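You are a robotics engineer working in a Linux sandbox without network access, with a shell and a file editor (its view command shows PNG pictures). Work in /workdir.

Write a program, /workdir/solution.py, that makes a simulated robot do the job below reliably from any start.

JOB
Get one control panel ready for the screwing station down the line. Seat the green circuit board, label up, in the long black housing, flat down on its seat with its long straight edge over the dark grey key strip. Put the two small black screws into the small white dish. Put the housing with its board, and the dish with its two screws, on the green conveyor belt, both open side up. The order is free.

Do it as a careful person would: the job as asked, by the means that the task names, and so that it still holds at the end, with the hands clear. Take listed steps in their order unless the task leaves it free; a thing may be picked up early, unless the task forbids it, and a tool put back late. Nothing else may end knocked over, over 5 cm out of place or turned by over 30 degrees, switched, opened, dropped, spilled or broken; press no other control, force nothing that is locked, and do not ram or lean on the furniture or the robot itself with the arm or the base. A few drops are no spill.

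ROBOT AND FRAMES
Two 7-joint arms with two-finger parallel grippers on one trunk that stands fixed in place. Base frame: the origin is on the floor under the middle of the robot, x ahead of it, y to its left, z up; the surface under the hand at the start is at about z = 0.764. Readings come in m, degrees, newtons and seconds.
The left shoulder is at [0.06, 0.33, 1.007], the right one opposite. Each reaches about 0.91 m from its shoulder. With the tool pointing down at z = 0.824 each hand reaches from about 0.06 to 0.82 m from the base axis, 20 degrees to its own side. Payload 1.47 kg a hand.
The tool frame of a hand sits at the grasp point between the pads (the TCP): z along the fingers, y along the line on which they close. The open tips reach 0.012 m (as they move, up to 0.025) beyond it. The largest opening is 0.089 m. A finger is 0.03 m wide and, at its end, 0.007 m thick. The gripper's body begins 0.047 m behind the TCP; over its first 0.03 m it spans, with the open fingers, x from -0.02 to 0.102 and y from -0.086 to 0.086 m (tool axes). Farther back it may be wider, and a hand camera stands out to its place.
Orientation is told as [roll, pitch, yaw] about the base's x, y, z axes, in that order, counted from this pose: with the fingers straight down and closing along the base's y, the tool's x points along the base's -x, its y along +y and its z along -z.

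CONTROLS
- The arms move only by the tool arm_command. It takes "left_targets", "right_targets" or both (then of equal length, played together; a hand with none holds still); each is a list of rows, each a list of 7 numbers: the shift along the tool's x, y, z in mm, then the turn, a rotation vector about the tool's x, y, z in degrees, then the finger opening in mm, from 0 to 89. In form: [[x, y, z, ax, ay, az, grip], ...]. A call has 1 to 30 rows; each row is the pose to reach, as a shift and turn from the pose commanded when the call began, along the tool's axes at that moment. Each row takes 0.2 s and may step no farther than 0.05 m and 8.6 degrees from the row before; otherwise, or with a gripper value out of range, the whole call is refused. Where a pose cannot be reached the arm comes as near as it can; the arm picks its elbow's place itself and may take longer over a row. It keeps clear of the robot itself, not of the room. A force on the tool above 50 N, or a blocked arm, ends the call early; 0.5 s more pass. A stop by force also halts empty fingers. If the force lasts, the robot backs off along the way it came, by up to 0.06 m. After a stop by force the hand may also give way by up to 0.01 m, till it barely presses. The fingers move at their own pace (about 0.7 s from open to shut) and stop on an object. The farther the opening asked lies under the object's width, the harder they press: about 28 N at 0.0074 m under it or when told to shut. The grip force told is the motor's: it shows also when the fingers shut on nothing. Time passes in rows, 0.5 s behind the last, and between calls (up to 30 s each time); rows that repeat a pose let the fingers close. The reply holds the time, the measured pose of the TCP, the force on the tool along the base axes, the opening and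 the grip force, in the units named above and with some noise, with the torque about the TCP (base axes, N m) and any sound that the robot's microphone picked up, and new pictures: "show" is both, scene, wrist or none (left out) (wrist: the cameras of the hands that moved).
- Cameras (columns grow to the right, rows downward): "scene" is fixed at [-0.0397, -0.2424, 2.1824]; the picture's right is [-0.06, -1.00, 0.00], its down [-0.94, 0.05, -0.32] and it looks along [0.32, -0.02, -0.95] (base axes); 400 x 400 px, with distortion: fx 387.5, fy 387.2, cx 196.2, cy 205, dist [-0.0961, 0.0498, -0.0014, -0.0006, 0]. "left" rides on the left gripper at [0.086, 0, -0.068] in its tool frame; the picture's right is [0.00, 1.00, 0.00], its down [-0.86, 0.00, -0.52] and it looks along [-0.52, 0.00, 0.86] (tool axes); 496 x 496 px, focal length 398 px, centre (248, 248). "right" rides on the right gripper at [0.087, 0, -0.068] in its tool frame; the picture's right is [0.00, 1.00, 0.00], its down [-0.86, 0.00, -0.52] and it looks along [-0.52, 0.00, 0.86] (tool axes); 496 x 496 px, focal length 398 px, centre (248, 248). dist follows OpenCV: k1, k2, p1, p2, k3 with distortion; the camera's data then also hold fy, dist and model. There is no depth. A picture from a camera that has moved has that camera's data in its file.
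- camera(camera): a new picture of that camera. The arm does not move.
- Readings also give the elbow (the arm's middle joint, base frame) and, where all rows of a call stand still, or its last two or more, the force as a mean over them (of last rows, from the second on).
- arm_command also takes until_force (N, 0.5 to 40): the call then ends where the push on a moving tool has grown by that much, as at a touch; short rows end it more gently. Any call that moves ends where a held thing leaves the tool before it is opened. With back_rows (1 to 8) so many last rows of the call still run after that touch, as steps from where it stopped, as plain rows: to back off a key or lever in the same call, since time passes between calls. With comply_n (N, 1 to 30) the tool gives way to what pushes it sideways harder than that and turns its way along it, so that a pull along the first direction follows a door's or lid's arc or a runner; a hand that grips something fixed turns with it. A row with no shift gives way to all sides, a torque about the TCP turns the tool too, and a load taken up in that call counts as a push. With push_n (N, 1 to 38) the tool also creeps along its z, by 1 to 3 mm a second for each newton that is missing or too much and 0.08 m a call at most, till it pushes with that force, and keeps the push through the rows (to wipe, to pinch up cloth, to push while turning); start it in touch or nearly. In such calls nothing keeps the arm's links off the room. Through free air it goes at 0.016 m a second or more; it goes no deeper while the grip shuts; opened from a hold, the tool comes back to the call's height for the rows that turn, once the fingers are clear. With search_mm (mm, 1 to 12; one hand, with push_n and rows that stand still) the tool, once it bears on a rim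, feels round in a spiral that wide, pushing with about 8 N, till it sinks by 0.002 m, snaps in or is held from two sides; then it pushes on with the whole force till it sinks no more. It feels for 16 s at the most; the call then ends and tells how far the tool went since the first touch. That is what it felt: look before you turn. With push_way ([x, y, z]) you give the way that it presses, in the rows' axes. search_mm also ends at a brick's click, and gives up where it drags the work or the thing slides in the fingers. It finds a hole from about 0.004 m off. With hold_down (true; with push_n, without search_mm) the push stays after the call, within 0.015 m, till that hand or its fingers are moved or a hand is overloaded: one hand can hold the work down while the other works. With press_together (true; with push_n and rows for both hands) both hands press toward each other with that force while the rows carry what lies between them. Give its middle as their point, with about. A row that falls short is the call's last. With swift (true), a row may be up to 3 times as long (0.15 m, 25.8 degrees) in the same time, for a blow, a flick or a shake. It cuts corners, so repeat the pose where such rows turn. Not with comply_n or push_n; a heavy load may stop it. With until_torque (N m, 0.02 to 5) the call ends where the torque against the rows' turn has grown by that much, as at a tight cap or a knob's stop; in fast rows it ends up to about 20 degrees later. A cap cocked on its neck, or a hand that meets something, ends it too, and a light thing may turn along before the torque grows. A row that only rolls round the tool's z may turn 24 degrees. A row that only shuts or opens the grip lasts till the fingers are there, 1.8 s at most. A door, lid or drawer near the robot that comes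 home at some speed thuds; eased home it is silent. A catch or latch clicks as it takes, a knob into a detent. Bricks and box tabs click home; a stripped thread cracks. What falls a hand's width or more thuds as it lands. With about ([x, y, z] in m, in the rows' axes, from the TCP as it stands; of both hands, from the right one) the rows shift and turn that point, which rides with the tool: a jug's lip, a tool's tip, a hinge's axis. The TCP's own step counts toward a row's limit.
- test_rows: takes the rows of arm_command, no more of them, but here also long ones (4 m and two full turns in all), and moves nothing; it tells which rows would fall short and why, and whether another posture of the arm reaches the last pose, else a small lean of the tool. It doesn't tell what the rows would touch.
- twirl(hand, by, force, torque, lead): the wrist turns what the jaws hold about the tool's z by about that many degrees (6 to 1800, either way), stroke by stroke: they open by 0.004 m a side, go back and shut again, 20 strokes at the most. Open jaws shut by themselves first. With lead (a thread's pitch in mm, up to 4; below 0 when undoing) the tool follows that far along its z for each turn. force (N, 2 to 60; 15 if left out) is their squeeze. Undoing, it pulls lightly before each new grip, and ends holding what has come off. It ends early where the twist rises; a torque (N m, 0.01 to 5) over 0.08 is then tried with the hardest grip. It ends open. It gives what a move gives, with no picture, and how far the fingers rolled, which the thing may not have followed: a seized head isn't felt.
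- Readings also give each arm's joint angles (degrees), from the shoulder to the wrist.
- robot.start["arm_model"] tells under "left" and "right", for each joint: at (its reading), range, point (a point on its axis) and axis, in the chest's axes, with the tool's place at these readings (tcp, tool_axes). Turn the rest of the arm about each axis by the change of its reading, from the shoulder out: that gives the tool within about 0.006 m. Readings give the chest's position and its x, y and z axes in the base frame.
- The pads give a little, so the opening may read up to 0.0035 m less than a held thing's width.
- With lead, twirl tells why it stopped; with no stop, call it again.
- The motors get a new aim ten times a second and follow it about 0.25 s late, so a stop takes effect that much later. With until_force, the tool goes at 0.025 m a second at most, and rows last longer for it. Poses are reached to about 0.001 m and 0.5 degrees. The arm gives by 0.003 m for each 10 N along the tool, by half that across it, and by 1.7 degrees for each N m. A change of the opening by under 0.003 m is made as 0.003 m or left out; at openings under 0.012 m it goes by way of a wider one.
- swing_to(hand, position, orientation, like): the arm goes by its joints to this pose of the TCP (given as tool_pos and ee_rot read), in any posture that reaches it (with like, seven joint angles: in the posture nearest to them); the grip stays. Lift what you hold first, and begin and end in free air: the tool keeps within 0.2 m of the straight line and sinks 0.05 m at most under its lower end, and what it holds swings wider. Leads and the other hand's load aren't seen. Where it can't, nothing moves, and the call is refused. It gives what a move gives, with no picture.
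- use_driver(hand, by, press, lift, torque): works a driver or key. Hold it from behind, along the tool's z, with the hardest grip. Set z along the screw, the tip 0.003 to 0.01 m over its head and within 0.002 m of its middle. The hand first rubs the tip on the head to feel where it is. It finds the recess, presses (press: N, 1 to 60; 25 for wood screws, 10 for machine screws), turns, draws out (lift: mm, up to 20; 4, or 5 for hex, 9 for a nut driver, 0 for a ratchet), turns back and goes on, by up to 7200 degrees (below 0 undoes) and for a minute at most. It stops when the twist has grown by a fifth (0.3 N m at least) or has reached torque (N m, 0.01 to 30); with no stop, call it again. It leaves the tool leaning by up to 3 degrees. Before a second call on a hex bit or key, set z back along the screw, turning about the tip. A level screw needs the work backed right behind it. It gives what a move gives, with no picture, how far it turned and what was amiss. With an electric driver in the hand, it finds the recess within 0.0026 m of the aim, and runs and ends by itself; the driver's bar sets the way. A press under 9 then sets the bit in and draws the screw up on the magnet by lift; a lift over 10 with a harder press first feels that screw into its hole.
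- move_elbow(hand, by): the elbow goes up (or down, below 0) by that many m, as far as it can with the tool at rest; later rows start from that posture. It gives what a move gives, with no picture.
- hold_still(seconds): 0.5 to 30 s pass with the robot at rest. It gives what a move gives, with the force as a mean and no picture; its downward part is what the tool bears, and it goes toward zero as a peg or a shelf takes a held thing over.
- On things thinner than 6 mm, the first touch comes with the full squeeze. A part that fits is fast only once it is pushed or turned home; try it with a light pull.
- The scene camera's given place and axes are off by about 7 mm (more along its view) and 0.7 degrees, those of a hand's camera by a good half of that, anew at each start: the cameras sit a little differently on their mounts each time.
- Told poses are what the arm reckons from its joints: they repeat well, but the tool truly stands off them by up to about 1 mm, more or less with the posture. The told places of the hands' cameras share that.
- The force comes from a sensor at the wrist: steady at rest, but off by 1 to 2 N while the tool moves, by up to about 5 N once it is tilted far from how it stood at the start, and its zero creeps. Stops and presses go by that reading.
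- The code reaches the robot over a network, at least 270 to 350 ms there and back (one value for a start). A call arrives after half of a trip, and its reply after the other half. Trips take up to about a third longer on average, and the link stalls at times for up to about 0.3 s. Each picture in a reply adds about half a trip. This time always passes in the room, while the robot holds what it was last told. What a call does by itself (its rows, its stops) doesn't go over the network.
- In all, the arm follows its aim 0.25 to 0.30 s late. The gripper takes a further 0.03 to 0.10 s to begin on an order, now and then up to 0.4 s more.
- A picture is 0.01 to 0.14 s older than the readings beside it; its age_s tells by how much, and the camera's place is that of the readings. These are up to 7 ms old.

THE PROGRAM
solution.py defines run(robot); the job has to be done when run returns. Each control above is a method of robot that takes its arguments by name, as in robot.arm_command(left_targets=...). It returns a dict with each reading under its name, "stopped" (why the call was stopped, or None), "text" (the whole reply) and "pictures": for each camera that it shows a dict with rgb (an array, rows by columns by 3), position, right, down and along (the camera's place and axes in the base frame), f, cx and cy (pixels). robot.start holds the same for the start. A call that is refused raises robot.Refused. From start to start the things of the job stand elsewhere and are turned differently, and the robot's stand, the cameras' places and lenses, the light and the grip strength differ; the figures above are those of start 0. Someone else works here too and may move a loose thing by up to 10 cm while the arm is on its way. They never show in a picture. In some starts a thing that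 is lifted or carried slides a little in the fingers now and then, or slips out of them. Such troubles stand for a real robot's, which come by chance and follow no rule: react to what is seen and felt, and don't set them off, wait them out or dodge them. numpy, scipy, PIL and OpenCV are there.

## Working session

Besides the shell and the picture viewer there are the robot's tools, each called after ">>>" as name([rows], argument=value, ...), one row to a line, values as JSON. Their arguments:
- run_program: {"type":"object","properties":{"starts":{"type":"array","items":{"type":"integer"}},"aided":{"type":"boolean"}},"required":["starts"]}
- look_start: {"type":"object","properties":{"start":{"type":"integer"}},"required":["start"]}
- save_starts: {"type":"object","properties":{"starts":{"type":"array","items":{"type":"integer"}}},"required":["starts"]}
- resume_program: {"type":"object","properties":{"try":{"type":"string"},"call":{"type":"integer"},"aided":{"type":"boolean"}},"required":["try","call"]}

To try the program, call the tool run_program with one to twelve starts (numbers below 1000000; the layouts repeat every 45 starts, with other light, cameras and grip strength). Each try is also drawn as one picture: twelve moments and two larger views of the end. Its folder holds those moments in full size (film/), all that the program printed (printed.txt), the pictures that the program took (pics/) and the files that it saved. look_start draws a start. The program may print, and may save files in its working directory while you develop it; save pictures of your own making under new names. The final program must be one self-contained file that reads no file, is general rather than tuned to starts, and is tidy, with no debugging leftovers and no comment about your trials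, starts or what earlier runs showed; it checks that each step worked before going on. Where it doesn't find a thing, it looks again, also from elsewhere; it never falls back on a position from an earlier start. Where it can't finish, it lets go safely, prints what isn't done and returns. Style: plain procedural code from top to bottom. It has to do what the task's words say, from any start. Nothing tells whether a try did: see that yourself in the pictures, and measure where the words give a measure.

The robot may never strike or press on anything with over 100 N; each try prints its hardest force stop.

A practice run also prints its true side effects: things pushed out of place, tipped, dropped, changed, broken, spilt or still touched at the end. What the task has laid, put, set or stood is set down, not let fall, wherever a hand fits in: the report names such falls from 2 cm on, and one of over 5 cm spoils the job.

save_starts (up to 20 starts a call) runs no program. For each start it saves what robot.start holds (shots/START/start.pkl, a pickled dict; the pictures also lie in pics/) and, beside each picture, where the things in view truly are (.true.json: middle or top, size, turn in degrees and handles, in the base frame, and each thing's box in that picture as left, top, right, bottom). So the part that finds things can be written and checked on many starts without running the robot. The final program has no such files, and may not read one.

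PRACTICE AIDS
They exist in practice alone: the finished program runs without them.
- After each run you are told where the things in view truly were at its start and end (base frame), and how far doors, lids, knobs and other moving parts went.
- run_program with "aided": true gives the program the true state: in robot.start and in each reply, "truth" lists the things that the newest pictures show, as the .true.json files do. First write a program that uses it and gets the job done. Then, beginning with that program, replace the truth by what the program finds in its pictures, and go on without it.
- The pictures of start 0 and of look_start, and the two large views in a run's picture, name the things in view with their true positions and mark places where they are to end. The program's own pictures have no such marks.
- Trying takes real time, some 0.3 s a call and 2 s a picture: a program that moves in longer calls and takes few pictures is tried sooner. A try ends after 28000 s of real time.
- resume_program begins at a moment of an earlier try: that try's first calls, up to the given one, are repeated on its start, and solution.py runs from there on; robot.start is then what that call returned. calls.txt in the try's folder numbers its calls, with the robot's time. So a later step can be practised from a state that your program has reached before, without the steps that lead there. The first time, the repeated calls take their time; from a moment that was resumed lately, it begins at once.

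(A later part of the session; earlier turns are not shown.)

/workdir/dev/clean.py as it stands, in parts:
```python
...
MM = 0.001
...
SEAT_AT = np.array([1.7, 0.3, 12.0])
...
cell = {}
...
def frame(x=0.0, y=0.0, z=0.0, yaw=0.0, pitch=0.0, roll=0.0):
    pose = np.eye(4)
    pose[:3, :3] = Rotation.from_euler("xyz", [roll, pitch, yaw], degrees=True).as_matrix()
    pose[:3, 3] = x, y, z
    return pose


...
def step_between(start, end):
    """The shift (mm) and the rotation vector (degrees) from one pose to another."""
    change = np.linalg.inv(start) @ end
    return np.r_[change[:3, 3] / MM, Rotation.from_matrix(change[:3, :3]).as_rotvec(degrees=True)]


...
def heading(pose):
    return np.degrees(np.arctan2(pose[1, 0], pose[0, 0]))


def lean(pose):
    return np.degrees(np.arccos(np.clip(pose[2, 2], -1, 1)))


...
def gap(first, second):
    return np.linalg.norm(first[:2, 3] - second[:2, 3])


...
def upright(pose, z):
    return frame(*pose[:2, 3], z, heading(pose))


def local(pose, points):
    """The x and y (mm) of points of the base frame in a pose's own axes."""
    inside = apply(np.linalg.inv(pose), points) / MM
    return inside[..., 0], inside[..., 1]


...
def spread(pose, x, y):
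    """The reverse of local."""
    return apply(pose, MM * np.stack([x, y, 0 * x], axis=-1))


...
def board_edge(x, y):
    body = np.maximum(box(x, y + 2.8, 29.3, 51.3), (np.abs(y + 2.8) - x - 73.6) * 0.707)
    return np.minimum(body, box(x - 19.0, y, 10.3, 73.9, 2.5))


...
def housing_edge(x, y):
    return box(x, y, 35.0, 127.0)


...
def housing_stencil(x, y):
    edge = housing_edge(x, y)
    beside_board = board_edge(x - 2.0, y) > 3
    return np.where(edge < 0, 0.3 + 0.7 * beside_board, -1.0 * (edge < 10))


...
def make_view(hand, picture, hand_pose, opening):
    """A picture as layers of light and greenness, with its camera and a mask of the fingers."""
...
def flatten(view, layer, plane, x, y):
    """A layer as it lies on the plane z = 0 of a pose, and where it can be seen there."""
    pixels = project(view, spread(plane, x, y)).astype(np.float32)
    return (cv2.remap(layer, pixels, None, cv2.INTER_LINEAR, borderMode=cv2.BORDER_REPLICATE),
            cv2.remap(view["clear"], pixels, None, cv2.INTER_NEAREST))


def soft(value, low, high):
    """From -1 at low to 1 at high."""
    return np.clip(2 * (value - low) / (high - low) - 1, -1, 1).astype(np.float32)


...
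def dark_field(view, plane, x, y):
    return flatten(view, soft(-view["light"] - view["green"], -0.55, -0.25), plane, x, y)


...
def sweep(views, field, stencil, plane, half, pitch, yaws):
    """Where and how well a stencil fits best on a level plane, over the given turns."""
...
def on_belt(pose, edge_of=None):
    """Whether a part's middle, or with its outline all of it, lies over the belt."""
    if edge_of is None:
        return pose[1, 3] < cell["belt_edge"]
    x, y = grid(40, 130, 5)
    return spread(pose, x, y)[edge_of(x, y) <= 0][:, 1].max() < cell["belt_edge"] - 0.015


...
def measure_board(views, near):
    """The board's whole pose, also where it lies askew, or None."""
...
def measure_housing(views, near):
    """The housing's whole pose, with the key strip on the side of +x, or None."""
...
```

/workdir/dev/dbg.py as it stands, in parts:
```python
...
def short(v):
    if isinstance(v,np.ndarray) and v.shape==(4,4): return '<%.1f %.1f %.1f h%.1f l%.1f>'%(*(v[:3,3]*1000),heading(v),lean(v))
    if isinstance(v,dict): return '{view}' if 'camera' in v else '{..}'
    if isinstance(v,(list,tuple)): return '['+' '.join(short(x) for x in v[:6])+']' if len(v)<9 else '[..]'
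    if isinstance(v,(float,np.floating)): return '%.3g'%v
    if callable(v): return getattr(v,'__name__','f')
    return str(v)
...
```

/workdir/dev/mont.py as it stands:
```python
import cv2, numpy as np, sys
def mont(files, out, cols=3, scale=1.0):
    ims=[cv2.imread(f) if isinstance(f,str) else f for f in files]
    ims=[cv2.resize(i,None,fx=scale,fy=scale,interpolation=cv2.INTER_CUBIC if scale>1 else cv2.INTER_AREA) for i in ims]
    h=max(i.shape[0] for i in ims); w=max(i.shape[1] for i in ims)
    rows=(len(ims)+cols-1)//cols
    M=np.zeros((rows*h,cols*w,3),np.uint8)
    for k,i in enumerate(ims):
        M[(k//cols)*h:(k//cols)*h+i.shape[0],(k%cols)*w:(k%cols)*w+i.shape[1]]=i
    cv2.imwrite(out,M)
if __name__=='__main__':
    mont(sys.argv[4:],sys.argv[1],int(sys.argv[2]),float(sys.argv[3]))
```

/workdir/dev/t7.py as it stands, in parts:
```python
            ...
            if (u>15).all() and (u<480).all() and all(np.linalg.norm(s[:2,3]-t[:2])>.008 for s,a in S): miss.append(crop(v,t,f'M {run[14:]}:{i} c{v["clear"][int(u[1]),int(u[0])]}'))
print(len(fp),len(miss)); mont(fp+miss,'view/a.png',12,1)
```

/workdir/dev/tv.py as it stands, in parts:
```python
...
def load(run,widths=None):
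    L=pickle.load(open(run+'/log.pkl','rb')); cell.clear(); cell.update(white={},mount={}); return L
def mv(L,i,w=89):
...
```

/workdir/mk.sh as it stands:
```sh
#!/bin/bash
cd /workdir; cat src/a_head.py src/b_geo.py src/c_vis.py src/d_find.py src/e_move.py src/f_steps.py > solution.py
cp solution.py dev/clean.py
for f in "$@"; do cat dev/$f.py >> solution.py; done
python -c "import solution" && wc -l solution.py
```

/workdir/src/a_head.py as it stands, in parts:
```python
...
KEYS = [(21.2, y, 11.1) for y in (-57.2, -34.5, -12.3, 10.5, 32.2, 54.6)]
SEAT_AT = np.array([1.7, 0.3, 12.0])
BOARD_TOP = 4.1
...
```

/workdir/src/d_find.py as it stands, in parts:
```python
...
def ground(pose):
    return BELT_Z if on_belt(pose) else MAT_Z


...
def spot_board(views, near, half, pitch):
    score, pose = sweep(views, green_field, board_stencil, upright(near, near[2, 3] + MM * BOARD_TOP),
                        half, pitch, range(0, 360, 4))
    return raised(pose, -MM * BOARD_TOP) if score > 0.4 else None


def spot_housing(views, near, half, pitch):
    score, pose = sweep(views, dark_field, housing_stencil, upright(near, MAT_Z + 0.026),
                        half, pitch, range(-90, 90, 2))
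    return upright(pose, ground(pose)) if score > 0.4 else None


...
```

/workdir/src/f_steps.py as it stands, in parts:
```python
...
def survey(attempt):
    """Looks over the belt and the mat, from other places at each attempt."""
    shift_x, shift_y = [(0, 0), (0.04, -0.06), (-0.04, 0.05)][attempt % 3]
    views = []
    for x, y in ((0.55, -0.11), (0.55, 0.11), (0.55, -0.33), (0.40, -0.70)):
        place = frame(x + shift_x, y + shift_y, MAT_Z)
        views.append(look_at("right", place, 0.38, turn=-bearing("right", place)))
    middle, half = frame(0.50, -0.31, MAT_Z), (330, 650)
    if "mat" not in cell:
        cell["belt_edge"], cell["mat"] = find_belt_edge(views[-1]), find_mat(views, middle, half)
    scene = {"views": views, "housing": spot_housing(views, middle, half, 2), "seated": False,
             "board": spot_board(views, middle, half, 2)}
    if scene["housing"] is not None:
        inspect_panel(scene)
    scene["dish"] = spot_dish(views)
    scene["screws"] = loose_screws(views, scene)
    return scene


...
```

```bash
cd /workdir; python - <<'E'
s=open('src/b_geo.py').read()
s=s.replace('''    beside_board = board_edge(x - 2.0, y) > 3
    return np.where(edge < 0, 0.3 + 0.7 * beside_board, -1.0 * (edge < 10))''','''    return np.where(edge < 0, np.where(np.abs(y) > 76, 1.0, 0.15), -1.0 * (edge < 10))''')
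open('src/b_geo.py','w').write(s)
s=open('src/c_vis.py').read()
s=s.replace('''    return flatten(view, soft(-view["light"] - view["green"], -0.55, -0.25), plane, x, y)
''','''    dark, clear = flatten(view, soft(-view["light"] - view["green"], -0.55, -0.25), plane, x, y)
    points = spread(plane, x, y)
    return dark, clear * ((points[..., 0] > cell["mat"][0, 0]) | (points[..., 1] < cell["belt_edge"]))
''')
open('src/c_vis.py','w').write(s)
E
./mk.sh
cat > dev/lv.py <<'E'
import sys,pickle,glob,time; sys.path.insert(0,'dev')
from mont import mont
exec(open('dev/clean.py').read())
np.set_printoptions(precision=2,suppress=True,linewidth=170)
def load(run):
    D=pickle.load(open(run+'/log.pkl','rb')); cell.clear(); cell.update(white=D['white'],mount=D['mount'],mat=D['mat'],belt_edge=D['belt_edge'],no_screw=[]); return D['log']
def mv(L,i):
    e=L[i]; v=make_view(e['hand'],e['pic'],e['G'],e['w']); v['rgb']=e['pic']['rgb']; v['G']=e['G']; return v
def tr(L,i,name):
    return [t for t in (L[i]['truth'] or []) if t['name']==name and 'centre' in t]
def sh(v): return None if v is None else '<%.1f %.1f %.1f h%.1f l%.1f>'%(*(v[:3,3]*1000),heading(v),lean(v))
def show(L,idx,out='view/a.png',cols=4,sc=.8):
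    ims=[]
    for i in idx:
        im=L[i]['pic']['rgb'][...,::-1].copy(); cv2.putText(im,str(i),(5,22),0,.8,(0,255,255),2); ims.append(im)
    mont(ims,out,cols,sc)
if __name__=='__main__' and len(sys.argv)>2 and sys.argv[0].endswith('lv.py'):
    show(load(sys.argv[1]),eval(sys.argv[2]),sys.argv[5] if len(sys.argv)>5 else 'view/a.png',int(sys.argv[3]),float(sys.argv[4]))
E
cat > dev/t8.py <<'E'
exec(open('dev/lv.py').read())
L=load('runs/008_start0'); H=frame(.419,-.249,.76)
for I in ((0,1,2,3),(25,26,27,28),(32,33,34,35),(4,5,6),(12,13,14),(29,30,31),(4,),(12,),(13,)):
    V=[mv(L,i) for i in I]
    near,half,p=(frame(.5,-.31,.786),(330,650),2) if len(I)==4 else (upright(H,.786),(220,220),1.5)
    s,P=sweep(V,dark_field,housing_stencil,near,half,p,range(-90,90,2))
    def f2(view,plane,x,y):
        d,c=dark_field(view,plane,x,y); return d,c*(housing_edge(*local(H,spread(plane,x,y)))>12)
    s2,P2=sweep(V,f2,housing_stencil,near,half,p,range(-90,90,2))
    print(I,'%.2f'%s,sh(P),'fp %.2f'%s2,sh(P2))
    if len(I)==3:
        h=measure_housing(V,H); b=measure_board(V,h@frame(*(MM*SEAT_AT))); print('   ',sh(h),None if b is None else step_between(h,b))
show(L,[8,9,10,11,12,16,17,18,22,24,28,31])
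E
python dev/t8.py
```

```text
1065 solution.py
(0, 1, 2, 3) 0.68 <422.0 -250.0 786.0 h0.0 l0.0> fp 0.38 <596.0 -476.0 786.0 h-90.0 l0.0>
(25, 26, 27, 28) 0.47 <424.0 -252.0 786.0 h0.0 l0.0> fp 0.33 <756.0 30.0 786.0 h-90.0 l0.0>
(32, 33, 34, 35) 0.59 <422.0 -248.0 786.0 h0.0 l0.0> fp 0.33 <668.0 -56.0 786.0 h6.0 l0.0>
(4, 5, 6) 0.59 <419.0 -250.5 786.0 h0.0 l0.0> fp 0.21 <431.0 -261.0 786.0 h0.0 l0.0>
    <418.5 -249.2 760.0 h0.2 l0.3> None
(12, 13, 14) 0.48 <420.5 -250.5 786.0 h0.0 l0.0> fp 0.21 <431.0 -261.0 786.0 h0.0 l0.0>
    <418.5 -249.5 760.0 h0.2 l0.3> [ 2.54  0.69 11.74 -0.14 -0.44 -0.48]
(29, 30, 31) 0.48 <420.5 -250.5 786.0 h0.0 l0.0> fp 0.21 <431.0 -237.0 786.0 h0.0 l0.0>
    <418.5 -249.5 759.8 h0.2 l0.4> [ 2.64  0.63 11.73  0.07 -0.68 -0.55]
(4,) 0.60 <420.5 -250.5 786.0 h0.0 l0.0> fp 0.20 <431.0 -240.0 786.0 h0.0 l0.0>
(12,) 0.49 <420.5 -250.5 786.0 h0.0 l0.0> fp 0.21 <431.0 -238.5 786.0 h0.0 l0.0>
(13,) 0.52 <419.0 -252.0 786.0 h0.0 l0.0> fp 0.18 <431.0 -237.0 786.0 h0.0 l0.0>
```

View /workdir/view/a.png

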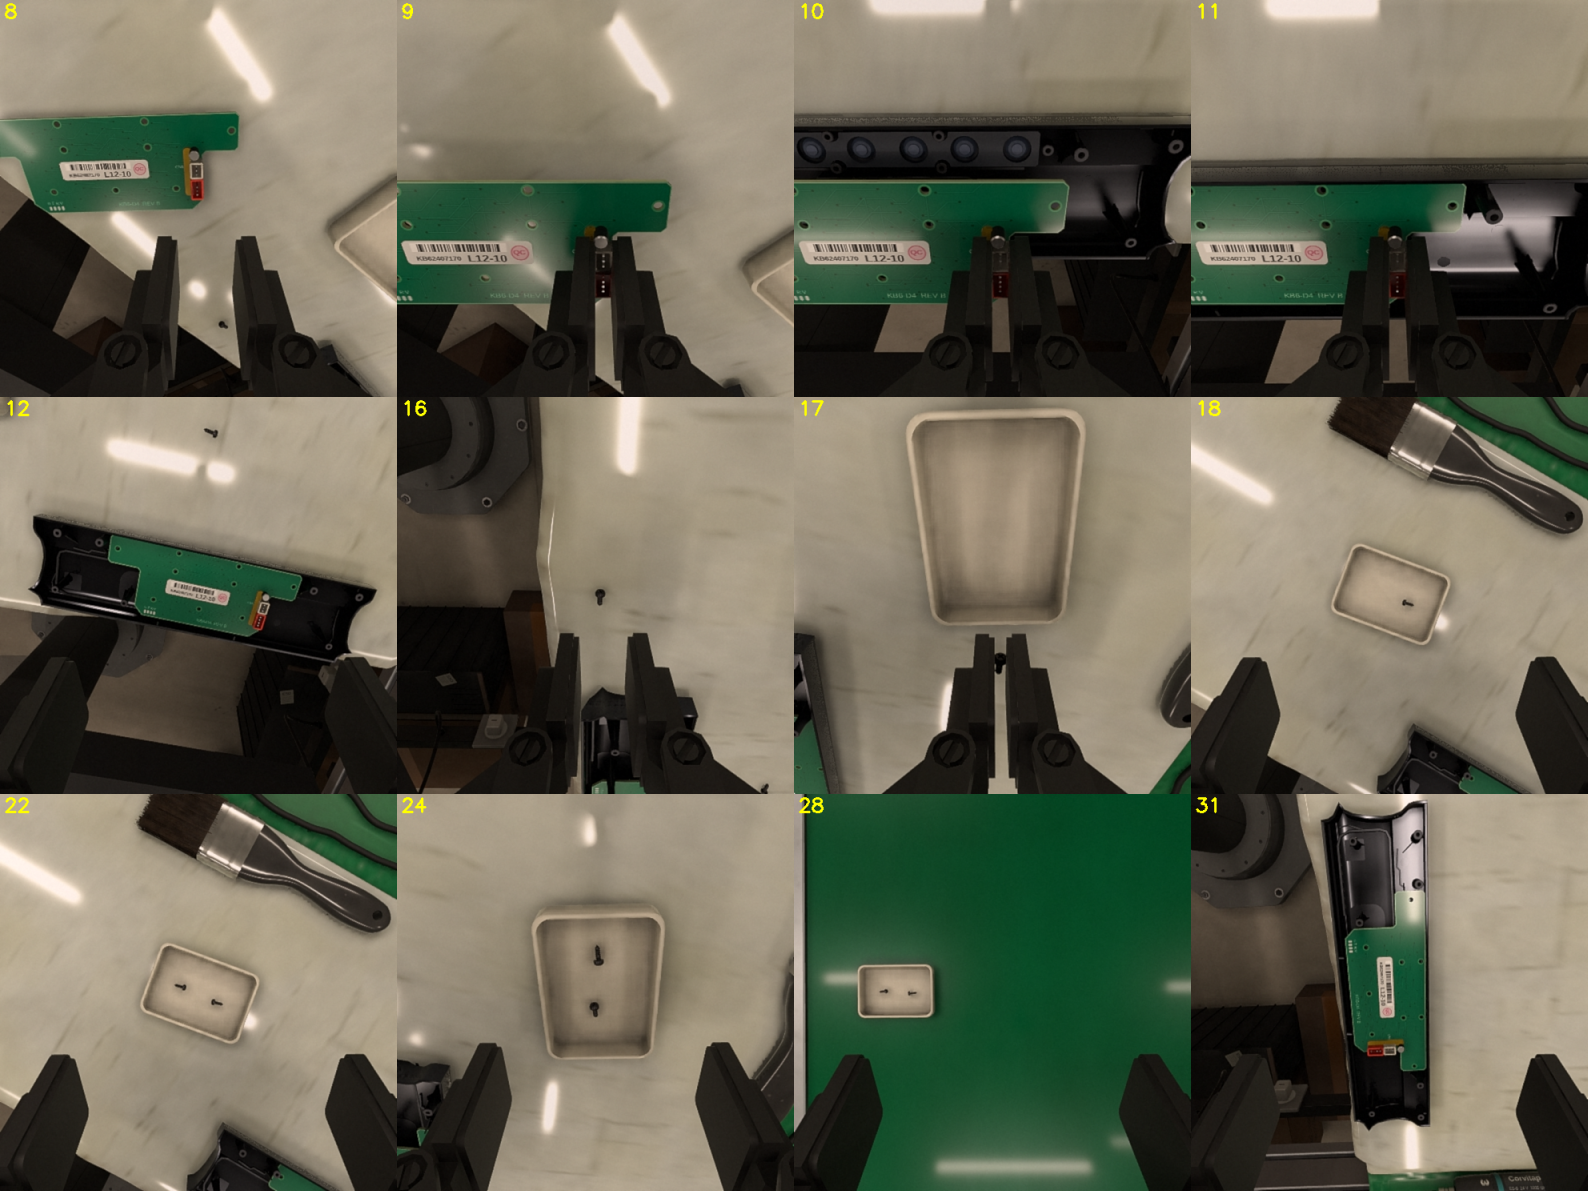

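```bash
cd /workdir; python - <<'E'
s=open('src/f_steps.py').read()
s=s.replace('''    scene = {"views": views, "housing": spot_housing(views, middle, half, 2), "seated": False,
             "board": spot_board(views, middle, half, 2)}
    if scene["housing"] is not None:
''','''    board = spot_board(views, middle, half, 2)
    housing = None if board is None else spot_housing(views, board, (150, 150), 2)
    if housing is None or gap(housing, board) > 0.02:
        housing = spot_housing(views, middle, half, 2)
    scene = {"views": views, "board": board, "housing": housing, "seated": False}
    if housing is not None:
''')
open('src/f_steps.py','w').write(s)
s=open('src/d_find.py').read()
s=s.replace("return upright(pose, ground(pose)) if score > 0.4 else None","return upright(pose, ground(pose)) if score > 0.3 else None")
open('src/d_find.py','w').write(s)
E
sed -i 's/SEAT_AT = np.array(\[1.7, 0.3, 12.0\])/SEAT_AT = np.array([1.5, 0.3, 11.9])/' src/a_head.py; ./mk.sh dbg
```

```text
1122 solution.py
```

>>> run_program(starts=[2,3,9,23], aided=true)

```text
start 2: the program ran to its end; ended at 298 s after 137 calls; force stops 0; side effects: none; picture: runs/009_start2/film.png
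truly, at the start (base frame, m): circuit board middle [0.585, 0.177, 0.765], turned 22.0 degrees; board seat top [0.371, -0.248, 0.772], turned -90.0 degrees; screw dish top [0.572, -0.394, 0.762], turned -149.0 degrees; small black screw middle [0.426, -0.346, 0.762], turned 25.0 degrees; panel housing middle [0.369, -0.249, 0.775], turned -90.0 degrees; conveyor belt middle [0.235, -0.786, 0.728], turned -90.0 degrees; screw dish middle [0.572, -0.394, 0.769], turned -149.0 degrees; screwdriver bit middle [0.416, -0.478, 0.771], turned to -0.0 degrees (shut 0.0, open 360.0); torque ring middle [0.449, -0.478, 0.771], turned to -0.0 degrees (shut -90.0, open 90.0); screwdriver trigger middle [0.508, -0.48, 0.795], turned to -0.0 degrees (shut 0.0, open 9.0); silicone key strip middle [0.39, -0.249, 0.767], turned -90.0 degrees; electric screwdriver middle [0.543, -0.478, 0.771], turned -90.0 degrees; direction switch middle [0.615, -0.484, 0.791], slid to 0.005 (shut -0.005, open 0.005); broad dust brush middle [0.611, -0.04, 0.768], turned 92.0 degrees; silicone key strip middle [0.487, 0.267, 0.768], turned -2.0 degrees
truly, at the end (base frame, m): circuit board middle [0.585, 0.177, 0.765], turned 22.0 degrees; board seat top [0.371, -0.248, 0.772], turned -90.0 degrees; screw dish top [0.572, -0.394, 0.762], turned -149.0 degrees; small black screw middle [0.426, -0.346, 0.762], turned 25.0 degrees; panel housing middle [0.369, -0.249, 0.775], turned -90.0 degrees; conveyor belt middle [0.235, -0.786, 0.728], turned -90.0 degrees; screw dish middle [0.572, -0.394, 0.769], turned -149.0 degrees; screwdriver bit middle [0.416, -0.478, 0.771], turned to -0.0 degrees (shut 0.0, open 360.0); torque ring middle [0.449, -0.478, 0.771], turned to -0.0 degrees (shut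 -90.0, open 90.0); screwdriver trigger middle [0.508, -0.48, 0.795], turned to -0.0 degrees (shut 0.0, open 9.0); lot card middle [0.366, 0.3, 0.761], turned -90.0 degrees; silicone key strip middle [0.493, 0.333, 0.768], turned -3.0 degrees; silicone key strip middle [0.489, 0.311, 0.768], turned -3.0 degrees; electric screwdriver middle [0.543, -0.478, 0.771], turned -90.0 degrees; key strip tray middle [0.49, 0.3, 0.771], turned -92.0 degrees; silicone key strip middle [0.493, 0.289, 0.768], turned -1.0 degrees
truly, parts that move: screwdriver bit turns from 0 (shut) to 360 (open) degrees: -0 at the start, -0 to -0 on the way, -0 at the end; torque ring turns from -90 (shut) to 90 (open) degrees: -0 at the start, -0 to -0 on the way, -0 at the end; screwdriver trigger turns from 0 (shut) to 9 (open) degrees: -0 at the start, -0 to -0 on the way, -0 at the end; direction switch slides from -5 (shut) to 5 (open) mm: 5 at the start, 5 to 5 on the way, 5 at the end; tester power switch turns from -12 (shut) to 12 (open) degrees: -12 at the start, -12 to -12 on the way, -12 at the end; test button slides from 0 (shut) to 4 (open) mm: -0 at the start, -0 to -0 on the way, -0 at the end; screwdriver speed dial turns from -45 (shut) to 45 (open) degrees: 45 at the start, 45 to 45 on the way, 45 at the end; counter reset button slides from 0 (shut) to 4 (open) mm: -0 at the start, -0 to -0 on the way, -0 at the end
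Setback: the views of the right camera do not agree
Setback: the housing does not show clearly
Setback: the views of the right camera do not agree
Setback: the housing does not show clearly
Setback: the views of the right camera do not agree
Setback: the views of the right camera do not agree
Setback: the views of the right camera do not agree
Setback: the views of the right camera do not agree
Setback: the views of the right camera do not agree
Not done: nothing could be made out
t 298.1 pics 63

start 3: the program ran to its end; ended at 331 s after 161 calls; force stops 0; side effects: none; picture: runs/009_start3/film.png
truly, at the start (base frame, m): circuit board middle [0.467, 0.034, 0.765], turned 31.0 degrees; board seat top [0.421, -0.248, 0.772], turned -90.0 degrees; screw dish top [0.526, -0.361, 0.762], turned -44.0 degrees; panel housing middle [0.419, -0.249, 0.775], turned -90.0 degrees; conveyor belt middle [0.285, -0.786, 0.728], turned -90.0 degrees; screw dish middle [0.526, -0.361, 0.769], turned -44.0 degrees; broad dust brush middle [0.661, -0.04, 0.768], turned 92.0 degrees; silicone key strip middle [0.44, -0.249, 0.767], turned -90.0 degrees; screwdriver bit middle [0.466, -0.478, 0.771], turned to -0.0 degrees (shut 0.0, open 360.0); torque ring middle [0.499, -0.478, 0.771], turned to -0.0 degrees (shut -90.0, open 90.0); screwdriver trigger middle [0.558, -0.48, 0.795], turned to -0.0 degrees (shut 0.0, open 9.0); electric screwdriver middle [0.593, -0.478, 0.771], turned -90.0 degrees; tester power switch middle [0.801, 0.107, 0.808], turned to -12.0 degrees (shut -12.0, open 12.0); lot card middle [0.416, 0.3, 0.761], turned -90.0 degrees; screwdriver cord middle [0.774, -0.194, 0.757]; direction switch middle [0.665, -0.484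, 0.791], slid to 0.005 (shut -0.005, open 0.005)
truly, at the end (base frame, m): circuit board middle [0.303, -0.714, 0.781], turned -91.0 degrees; board seat top [0.303, -0.715, 0.776], turned -91.0 degrees; panel housing middle [0.301, -0.716, 0.779], turned -91.0 degrees; conveyor belt middle [0.285, -0.786, 0.728], turned -90.0 degrees; screw dish middle [0.441, -0.643, 0.773], turned -89.0 degrees; screwdriver bit middle [0.466, -0.478, 0.771], turned to -0.0 degrees (shut 0.0, open 360.0); torque ring middle [0.499, -0.478, 0.771], turned to -0.0 degrees (shut -90.0, open 90.0); lot card middle [0.416, 0.3, 0.761], turned -90.0 degrees; silicone key strip middle [0.322, -0.716, 0.771], turned -91.0 degrees; screwdriver trigger middle [0.558, -0.48, 0.795], turned to -0.0 degrees (shut 0.0, open 9.0); silicone key strip middle [0.543, 0.333, 0.768], turned -3.0 degrees; silicone key strip middle [0.539, 0.311, 0.768], turned -3.0 degrees; electric screwdriver middle [0.593, -0.478, 0.771], turned -90.0 degrees; key strip tray middle [0.54, 0.3, 0.771], turned -92.0 degrees; silicone key strip middle [0.543, 0.289, 0.768], turned -1.0 degrees; silicone key strip middle [0.537, 0.267, 0.768], turned -2.0 degrees
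truly, parts that move: screwdriver bit turns from 0 (shut) to 360 (open) degrees: -0 at the start, -0 to -0 on the way, -0 at the end; torque ring turns from -90 (shut) to 90 (open) degrees: -0 at the start, -0 to -0 on the way, -0 at the end; screwdriver trigger turns from 0 (shut) to 9 (open) degrees: -0 at the start, -0 to -0 on the way, -0 at the end; tester power switch turns from -12 (shut) to 12 (open) degrees: -12 at the start, -12 to -12 on the way, -12 at the end; direction switch slides from -5 (shut) to 5 (open) mm: 5 at the start, 5 to 5 on the way, 5 at the end; counter reset button slides from 0 (shut) to 4 (open) mm: -0 at the start, -0 to -0 on the way, -0 at the end; test button slides from 0 (shut) to 4 (open) mm: -0 at the start, -0 to -0 on the way, -0 at the end; tester lid turns from 0 (shut) to 100 (open) degrees: -0 at the start, -0 to -0 on the way, -0 at the end
Setback: the housing does not show clearly
The panel and its screws are on the belt.
t 331.2 pics 42

start 9: the program ran to its end; ended at 411 s after 207 calls; force stops 0; side effects: none; picture: runs/009_start9/film.png
truly, at the start (base frame, m): circuit board middle [0.601, 0.164, 0.765], turned -25.0 degrees; board seat top [0.471, -0.248, 0.772], turned -90.0 degrees; screw dish top [0.636, -0.329, 0.762], turned -11.0 degrees; panel housing middle [0.469, -0.249, 0.775], turned -90.0 degrees; conveyor belt middle [0.335, -0.786, 0.728], turned -90.0 degrees; screw dish middle [0.636, -0.329, 0.769], turned -11.0 degrees; screwdriver bit middle [0.516, -0.478, 0.771], turned to -0.0 degrees (shut 0.0, open 360.0); torque ring middle [0.549, -0.478, 0.771], turned to -0.0 degrees (shut -90.0, open 90.0); screwdriver trigger middle [0.608, -0.48, 0.795],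 turned to -0.0 degrees (shut 0.0, open 9.0); electric screwdriver middle [0.643, -0.478, 0.771], turned -90.0 degrees; silicone key strip middle [0.49, -0.249, 0.767], turned -90.0 degrees; direction switch middle [0.715, -0.484, 0.791], slid to 0.005 (shut -0.005, open 0.005); broad dust brush middle [0.711, -0.04, 0.768], turned 92.0 degrees
truly, at the end (base frame, m): circuit board middle [0.302, -0.708, 0.781], turned -90.0 degrees; board seat top [0.302, -0.708, 0.776], turned -90.0 degrees; screw dish top [0.441, -0.639, 0.766], turned -91.0 degrees; panel housing middle [0.3, -0.709, 0.779], turned -90.0 degrees; conveyor belt middle [0.335, -0.786, 0.728], turned -90.0 degrees; screw dish middle [0.441, -0.639, 0.773], turned -91.0 degrees; screwdriver bit middle [0.516, -0.478, 0.771], turned to -0.0 degrees (shut 0.0, open 360.0); lot card middle [0.466, 0.3, 0.761], turned -90.0 degrees; torque ring middle [0.549, -0.478, 0.771], turned to -0.0 degrees (shut -90.0, open 90.0); screwdriver trigger middle [0.608, -0.48, 0.795], turned to -0.0 degrees (shut 0.0, open 9.0); silicone key strip middle [0.593, 0.333, 0.768], turned -3.0 degrees; silicone key strip middle [0.589, 0.311, 0.768], turned -3.0 degrees; key strip tray middle [0.59, 0.3, 0.771], turned -92.0 degrees; silicone key strip middle [0.593, 0.289, 0.768], turned -1.0 degrees; electric screwdriver middle [0.643, -0.478, 0.771], turned -90.0 degrees; silicone key strip middle [0.587, 0.267, 0.768], turned -2.0 degrees
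truly, parts that move: screwdriver bit turns from 0 (shut) to 360 (open) degrees: -0 at the start, -0 to -0 on the way, -0 at the end; torque ring turns from -90 (shut) to 90 (open) degrees: -0 at the start, -0 to -0 on the way, -0 at the end; screwdriver trigger turns from 0 (shut) to 9 (open) degrees: -0 at the start, -0 to -0 on the way, -0 at the end; direction switch slides from -5 (shut) to 5 (open) mm: 5 at the start, 5 to 5 on the way, 5 at the end; tester power switch turns from -12 (shut) to 12 (open) degrees: -12 at the start, -12 to -12 on the way, -12 at the end; test button slides from 0 (shut) to 4 (open) mm: -0 at the start, -0 to -0 on the way, -0 at the end; screwdriver speed dial turns from -45 (shut) to 45 (open) degrees: 45 at the start, 45 to 45 on the way, 45 at the end; supply power switch turns from -12 (shut) to 12 (open) degrees: 12 at the start, 12 to 12 on the way, 12 at the end
Setback: the fingers did not get hold of the board
The panel and its screws are on the belt.
t 410.8 pics 52

start 23: the program ran to its end; ended at 399 s after 200 calls; force stops 0; side effects: none; picture: runs/009_start23/film.png
truly, at the start (base frame, m): circuit board middle [0.62, 0.158, 0.765], turned -41.0 degrees; board seat top [0.421, -0.248, 0.772], turned -90.0 degrees; small black screw middle [0.404, -0.387, 0.762], turned -122.0 degrees; screw dish top [0.602, -0.314, 0.762], turned 101.0 degrees; small black screw middle [0.485, -0.367, 0.762], turned -63.0 degrees; panel housing middle [0.419, -0.249, 0.775], turned -90.0 degrees; conveyor belt middle [0.285, -0.786, 0.728], turned -90.0 degrees; screw dish middle [0.602, -0.314, 0.769], turned 101.0 degrees; screwdriver bit middle [0.466, -0.478, 0.771], turned to -0.0 degrees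 (shut 0.0, open 360.0); torque ring middle [0.499, -0.478, 0.771], turned to -0.0 degrees (shut -90.0, open 90.0); screwdriver trigger middle [0.558, -0.48, 0.795], turned to -0.0 degrees (shut 0.0, open 9.0); electric screwdriver middle [0.593, -0.478, 0.771], turned -90.0 degrees; silicone key strip middle [0.44, -0.249, 0.767], turned -90.0 degrees; direction switch middle [0.665, -0.484, 0.791], slid to 0.005 (shut -0.005, open 0.005); broad dust brush middle [0.661, -0.04, 0.768], turned 92.0 degrees
truly, at the end (base frame, m): circuit board middle [0.302, -0.715, 0.781], turned -90.0 degrees; board seat top [0.302, -0.716, 0.776], turned -90.0 degrees; screw dish top [0.44, -0.646, 0.766], turned 90.0 degrees; panel housing middle [0.3, -0.717, 0.779], turned -90.0 degrees; conveyor belt middle [0.285, -0.786, 0.728], turned -90.0 degrees; screw dish middle [0.44, -0.646, 0.773], turned 90.0 degrees; screwdriver bit middle [0.466, -0.478, 0.771], turned to -0.0 degrees (shut 0.0, open 360.0); torque ring middle [0.499, -0.478, 0.771], turned to -0.0 degrees (shut -90.0, open 90.0); lot card middle [0.416, 0.3, 0.761], turned -90.0 degrees; screwdriver trigger middle [0.558, -0.48, 0.795], turned to -0.0 degrees (shut 0.0, open 9.0); silicone key strip middle [0.543, 0.333, 0.768], turned -3.0 degrees; silicone key strip middle [0.539, 0.311, 0.768], turned -3.0 degrees; electric screwdriver middle [0.593, -0.478, 0.771], turned -90.0 degrees; key strip tray middle [0.54, 0.3, 0.771], turned -92.0 degrees; silicone key strip middle [0.543, 0.289, 0.768], turned -1.0 degrees; silicone key strip middle [0.537, 0.267, 0.768], turned -2.0 degrees
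truly, parts that move: screwdriver bit turns from 0 (shut) to 360 (open) degrees: -0 at the start, -0 to -0 on the way, -0 at the end; torque ring turns from -90 (shut) to 90 (open) degrees: -0 at the start, -0 to -0 on the way, -0 at the end; screwdriver trigger turns from 0 (shut) to 9 (open) degrees: -0 at the start, -0 to -0 on the way, -0 at the end; direction switch slides from -5 (shut) to 5 (open) mm: 5 at the start, 5 to 5 on the way, 5 at the end; tester power switch turns from -12 (shut) to 12 (open) degrees: -12 at the start, -12 to -12 on the way, -12 at the end; test button slides from 0 (shut) to 4 (open) mm: -0 at the start, -0 to -0 on the way, -0 at the end; tester lid turns from 0 (shut) to 100 (open) degrees: -0 at the start, -0 to -0 on the way, -0 at the end; screwdriver speed dial turns from -45 (shut) to 45 (open) degrees: 45 at the start, 45 to 45 on the way, 45 at the end
Setback: the right hand was stopped: stopped in row 9 (right hand): the held thing left the tool; the commanded pose is now the measured one
The panel and its screws are on the belt.
t 398.9 pics 50
```

```bash
cd /workdir; cut -c1-150 runs/009_start2/trace.txt | head -36; echo; for s in 3 9 23; do echo == $s; grep -B9 -m1 '!!' runs/009_start$s/trace.txt | cut -c1-170; grep 'SEAT' runs/009_start$s/trace.txt; done; python dev/lv.py runs/009_start2 '[0,1,2,3,4,5,6,11]' 4 0.8
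```

```text
   6.8 >> survey 0
  10.1    PIC 0 right <511.5 -109.8 1037.7 h-0.0 l31.1> w88.8 [ 21 -14   9 130 -22  38  44]
  14.9    PIC 1 right <511.8 110.0 1037.5 h-0.1 l31.2> w88.8 [ 67  16 -18  95 -24  51  62]
  18.8    PIC 2 right <511.2 -330.0 1037.0 h-0.1 l31.1> w88.8 [-14 -27  14 142  12  33  -9]
  24.0    PIC 3 right <361.7 -700.2 1037.2 h-0.0 l30.8> w88.8 [-35 -13 -24 126  27  53 -73]
  24.0    find_belt_edge -> -0.527
  24.0    find_mat -> [[ 0.32 -0.46]
 [ 0.64  0.25]]
  24.0    sweep -> [0.79 <580.0 180.0 764.1 h112.0 l0.0>]
  24.0    sweep -> [0.224 <503.1 71.3 786.0 h72.0 l0.0>]
  24.0    sweep -> [0.666 <368.0 -246.0 786.0 h0.0 l0.0>]
  24.0 >> inspect_panel {..}
  29.4    PIC 4 right <407.3 -235.3 922.2 h15.1 l0.9> w88.8 [ 14 -19   1 144   0  54   0]
  32.9    PIC 5 right <388.5 -280.7 921.6 h-59.8 l1.0> w88.8 [-19 -27  26 148  13  57  58]
  37.6    PIC 6 right <367.9 -204.8 921.9 h90.0 l0.8> w88.8 [ 37 -25 -15 148  -7  56 -62]
  37.6    sweep -> [0.543 <371.0 -247.5 786.0 h0.0 l0.0>]
  37.6    fit_part -> [<371.9 -242.9 760.1 h-1.3 l1.7> 2]
  37.6    fit_part -> [<368.5 -251.2 754.7 h-178.8 l1.1> 4]
  37.6    fit_part -> [<368.4 -254.0 760.0 h-178.5 l0.0> 6]
  37.6 !! inspect_panel Setback('the views of the right camera do not agree')
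  37.6 !! survey Setback('the views of the right camera do not agree')
  40.4 >> survey 1
  44.5    PIC 7 right <551.4 -170.2 1037.5 h0.2 l31.0> w88.8 [ 26 -12  -5 129 -20  35  34]
  49.0    PIC 8 right <551.0 49.9 1037.5 h-0.0 l31.1> w88.8 [ 52  12  -9 101 -26  48  58]
  52.9    PIC 9 right <551.6 -389.6 1037.1 h-0.1 l30.8> w88.8 [-23 -17  14 134  16  33 -19]
  56.3    PIC 10 right <401.7 -759.9 1037.6 h-0.0 l31.2> w88.8 [-61   2   0 110  33  56 -77]
  56.3    sweep -> [0.619 <580.0 182.0 764.1 h112.0 l0.0>]
  56.3    sweep -> [0.228 <553.1 125.8 786.0 h32.0 l0.0>]
  56.3    sweep -> [0.461 <372.0 -246.0 786.0 h0.0 l0.0>]
  56.3 >> inspect_panel {..}
  61.8    PIC 11 right <409.5 -236.0 922.8 h14.9 l1.5> w88.8 [ 14 -19   1 144   0  53   0]
  65.4    PIC 12 right <390.9 -279.4 922.1 h-59.9 l1.6> w88.8 [-10 -25  19 148   8  56  62]
  70.3    PIC 13 right <372.2 -207.4 922.6 h90.0 l1.6> w88.8 [ 37 -25 -15 148  -6  56 -64]
  70.3    sweep -> [0.528 <373.5 -247.5 786.0 h0.0 l0.0>]
  70.3    fit_part -> [<374.2 -242.3 760.3 h-0.3 l0.6> 1]
  70.3    fit_part -> [<374.5 -245.2 763.1 h-177.9 l7.1> 3]

== 3
 274.0    PIC 30 right <401.3 -760.0 1037.4 h0.1 l30.9> w88.7 [-62   2   1 110  33  56 -77]
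 274.0    sweep -> [0.598 <298.0 -714.0 764.1 h0.0 l0.0>]
 274.0    sweep -> [0.333 <396.0 -814.0 786.0 h88.0 l0.0>]
 274.0    sweep -> [0.33 <368.0 -368.0 786.0 h4.0 l0.0>]
 274.0 >> inspect_panel {..}
 279.6    PIC 31 right <410.7 -373.1 921.1 h-6.9 l0.2> w88.7 [ -7 -20   0 145   0  55   0]
 283.1    PIC 32 right <373.7 -410.6 920.8 h-81.9 l0.3> w88.7 [-38 -28  23 149  13  57  57]
 287.7    PIC 33 right <384.1 -328.2 921.2 h67.8 l0.1> w88.7 [ 29 -29 -27 149 -15  58 -55]
 287.7    sweep -> [0.228 <343.3 -488.5 786.0 h-18.0 l0.0>]
 287.7 !! inspect_panel Setback('the housing does not show clearly')
  82.1    SEAT [ 1.72  0.56 12.98 -0.4  -0.09  1.14] True
 101.8    SEAT [ 1.67  0.93 11.52  0.   -0.52 -0.23] True
 319.9    SEAT [ 1.53  0.91 11.66 -0.16 -0.39 -0.27] True
== 9
  61.9 >> pick_board left <601.9 164.1 759.2 h65.0 l0.1>
  64.8    grip left 22 21.7 0.1
  68.4    PIC 11 left <644.8 138.5 857.6 h65.0 l0.2> w21.7 [19 34 -1 88  1 58 83]
  68.4    sweep -> [0.847 <601.9 164.1 763.3 h65.0 l0.0>]
  68.4    fit_part -> [<601.5 164.6 758.8 h65.2 l0.7> 61]
  73.5    lower left <645.2 138.8 788.6 h65.2 l0.0> 0.003 -> -3
  74.5 >> take left 0 4.5 10 board
  76.0    grip left 0 0.0 22.9
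  77.6    grip left 22 22.0 0.0
  77.6 !! take Setback('the fingers did not get hold of the board')
 311.4    SEAT [ 1.53  0.38 12.91  0.23 -0.12  0.83] True
 330.7    SEAT [ 1.43  0.46 11.56  0.01 -0.8   0.08] True
 399.6    SEAT [ 1.54  0.47 11.65 -0.29 -0.42  0.1 ] True
== 23
 232.7    PIC 27 right <484.9 -366.0 834.7 h52.6 l0.2> w17.5 [ -6   4   2 137   0  39 -58]
 232.7    spot_screws -> [[<485.2 -365.8 760.0 h49.0 l0.0> 32.8]]
 236.9    touch stopped in row 11 (right hand): the force on the tool change [-0.4  0.5  0.1]
 236.9    lower right <485.2 -365.8 784.7 h52.6 l0.0> 0.005 -> 0.5
 236.9 >> take right 0 1.8 12 screw
 238.4    grip right 0 5.2 26.8
 238.4 >> carry right <485.2 -365.8 826.7 h52.6 l0.0>
 239.7 >> carry right <591.9 -275.0 826.7 h-78.0 l0.0>
 242.1    STOP stopped in row 9 (right hand): the held thing left the tool; the commanded pose is now the measured one
 242.1 !! carry Setback('the right hand was stopped: stopped in row 9 (right hand): the held thing left the tool; the commanded pose is now the measured one')
 127.4    SEAT [ 2.13  0.8  12.92 -0.47 -0.05  1.15] True
 146.6    SEAT [ 1.77  1.02 11.46 -0.08 -1.5  -0.06] True
 274.3    SEAT [ 2.34  0.95 11.84 -0.19  0.23  0.22] True
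 387.7    SEAT [ 2.28  0.83 11.89  0.07  0.8   0.28] True
```

View /workdir/view/a.png

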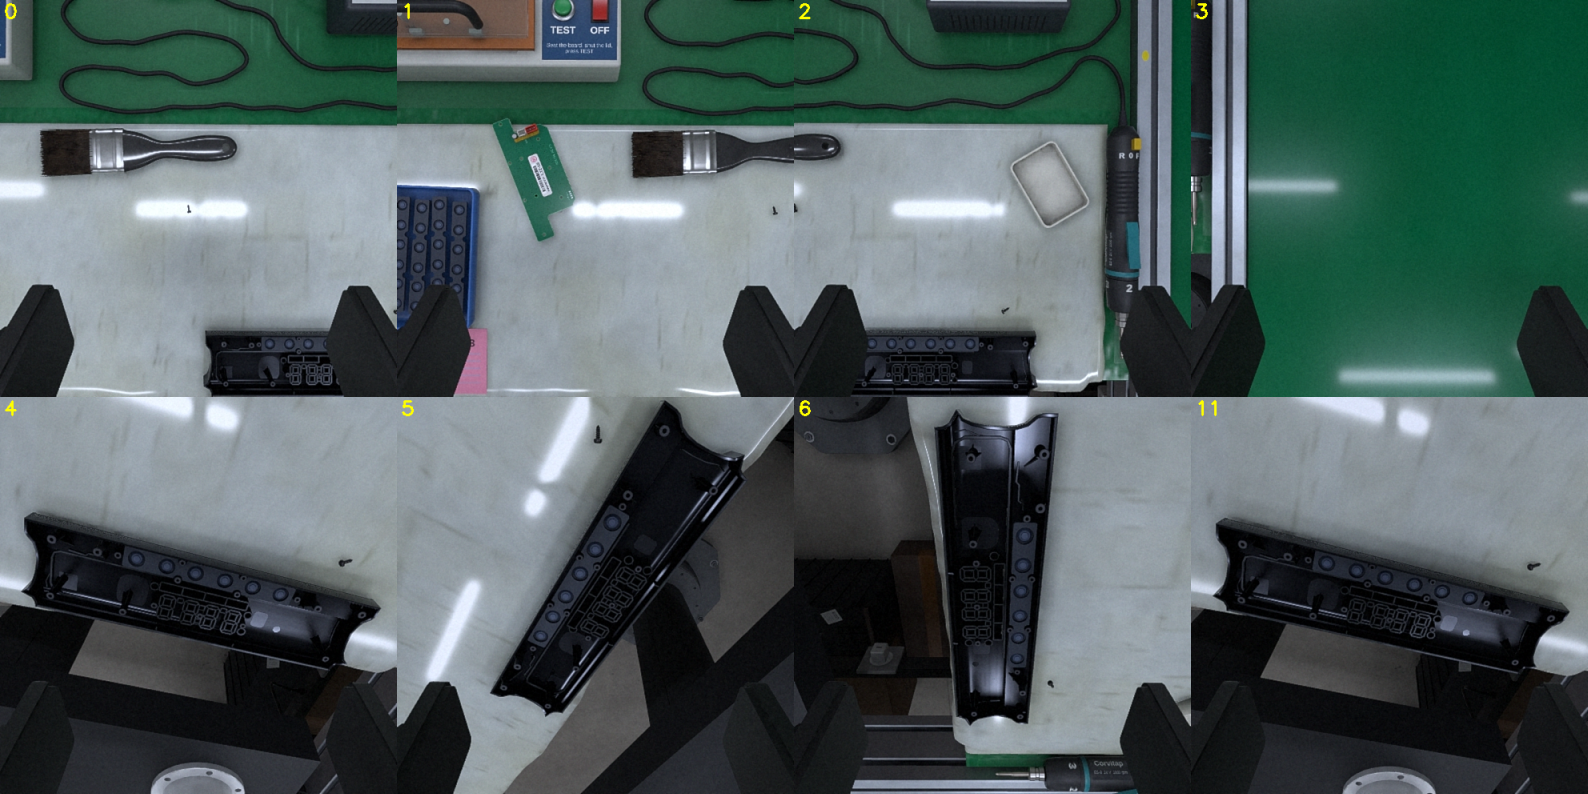

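```bash
cd /workdir; cat > dev/tt.py <<'E'
exec(open('dev/lv.py').read())
for run in sys.argv[1:]:
    L=load(run); last={}; print('==',run)
    for i,e in enumerate(L):
        for n in ('circuit board','panel housing','screw dish','small black screw'):
            for t in tr(L,i,n):
                k=(n,*t['centre'])
                if not any(k[0]==q[0] and np.linalg.norm(np.subtract(k[1:],q[1:]))<.0035 for q in last) and e['w']>12 or (n=='x'): print(' ',i,'t%.0f'%e['t'],n[-7:],t['centre'],t['yaw'],t['tilt']); last[k]=1
E
python dev/tt.py runs/009_start{3,9,23}; sed -n '/!! take/,/>> do_\|>> put_screw/p' runs/009_start9/trace.txt | head -5; grep -A8 -m1 '!! carry' runs/009_start23/trace.txt | cut -c1-140; python dev/lv.py runs/009_start3 '[9,10,11,12,27,30,37,38]' 4 0.8
```

```text
== runs/009_start3
  0 t11 t board [0.467, 0.034, 0.765] 31.0 0
  0 t11 housing [0.419, -0.249, 0.775] -90.0 0
  0 t11 ew dish [0.526, -0.361, 0.769] -44.0 0
  0 t11 k screw [0.515, -0.286, 0.762] -125.0 79
  2 t18 k screw [0.674, -0.372, 0.762] 178.0 79
  12 t92 t board [0.421, -0.247, 0.777] -90.0 0
  17 t145 t board [0.303, -0.714, 0.781] -91.0 0
  17 t145 housing [0.301, -0.716, 0.779] -91.0 0
  20 t179 k screw [0.538, -0.372, 0.766] -107.0 79
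  24 t221 k screw [0.517, -0.352, 0.766] -161.0 79
  27 t260 ew dish [0.441, -0.643, 0.773] -89.0 0
  30 t274 k screw [0.441, -0.63, 0.77] 155.0 79
  30 t274 k screw [0.442, -0.659, 0.77] -154.0 79
== runs/009_start9
  0 t9 t board [0.601, 0.164, 0.765] -25.0 0
  0 t9 housing [0.469, -0.249, 0.775] -90.0 0
  0 t9 ew dish [0.636, -0.329, 0.769] -11.0 0
  0 t9 k screw [0.514, -0.099, 0.762] 172.0 79
  0 t9 k screw [0.637, -0.132, 0.762] -112.0 79
  12 t89 t board [0.547, 0.16, 0.765] -21.0 0
  15 t123 k screw [0.654, -0.333, 0.766] 91.0 79
  19 t160 k screw [0.624, -0.328, 0.766] -125.0 79
  22 t198 ew dish [0.441, -0.639, 0.773] -91.0 0
  25 t210 k screw [0.441, -0.657, 0.77] 10.0 79
  25 t210 k screw [0.441, -0.626, 0.77] 154.0 79
  35 t289 t board [0.534, 0.064, 0.765] -22.0 0
  39 t321 t board [0.47, -0.247, 0.777] -90.0 0
  44 t373 t board [0.302, -0.708, 0.781] -90.0 0
  44 t373 housing [0.3, -0.709, 0.779] -90.0 0
== runs/009_start23
  0 t10 t board [0.62, 0.158, 0.765] -41.0 0
  0 t10 housing [0.419, -0.249, 0.775] -90.0 0
  0 t10 ew dish [0.602, -0.314, 0.769] 101.0 0
  2 t17 k screw [0.404, -0.387, 0.762] -122.0 80
  2 t17 k screw [0.485, -0.367, 0.762] -63.0 79
  13 t104 t board [0.522, 0.095, 0.765] -41.0 0
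  17 t137 t board [0.421, -0.247, 0.777] -90.0 0
  22 t189 t board [0.302, -0.715, 0.781] -90.0 0
  22 t189 housing [0.3, -0.717, 0.779] -90.0 0
  25 t223 k screw [0.601, -0.32, 0.766] -134.0 79
  30 t256 k screw [0.51, -0.342, 0.762] -108.0 79
  39 t322 k screw [0.596, -0.298, 0.766] 169.0 79
  42 t362 ew dish [0.44, -0.646, 0.773] 90.0 0
  45 t373 k screw [0.438, -0.651, 0.77] -159.0 79
  45 t373 k screw [0.437, -0.629, 0.77] 158.0 79
  77.6 !! take Setback('the fingers did not get hold of the board')
  77.6 !! pick_board Setback('the fingers did not get hold of the board')
  77.6 !! bring_board_nearer Setback('the fingers did not get hold of the board')
  77.6 !! seat_board Setback('the fingers did not get hold of the board')
  81.2    grip left 89 88.9 0.0
 242.1 !! carry Setback('the right hand was stopped: stopped in row 9 (right hand): the held thing left the tool; the commanded pose is now 
 242.1 !! put_screw_in_dish Setback('the right hand was stopped: stopped in row 9 (right hand): the held thing left the tool; the commanded 
 242.1 >> put_back right
 243.2 >> survey 1
 246.6    grip right 89 88.8 0.0
 249.5    PIC 28 right <551.1 -170.0 1037.5 h0.1 l31.1> w88.8 [ 27 -12  -6 129 -21  35  35]
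 252.4    PIC 29 right <551.8 50.2 1037.5 h-0.0 l31.2> w88.8 [ 52  12 -10 101 -26  47  58]
 256.4    PIC 30 right <551.1 -389.7 1037.7 h0.2 l31.2> w88.8 [-34 -19  24 134  22  34 -24]
 259.9    PIC 31 right <401.9 -760.1 1037.4 h-0.1 l31.0> w88.8 [-66   2   5 111  33  56 -76]
```

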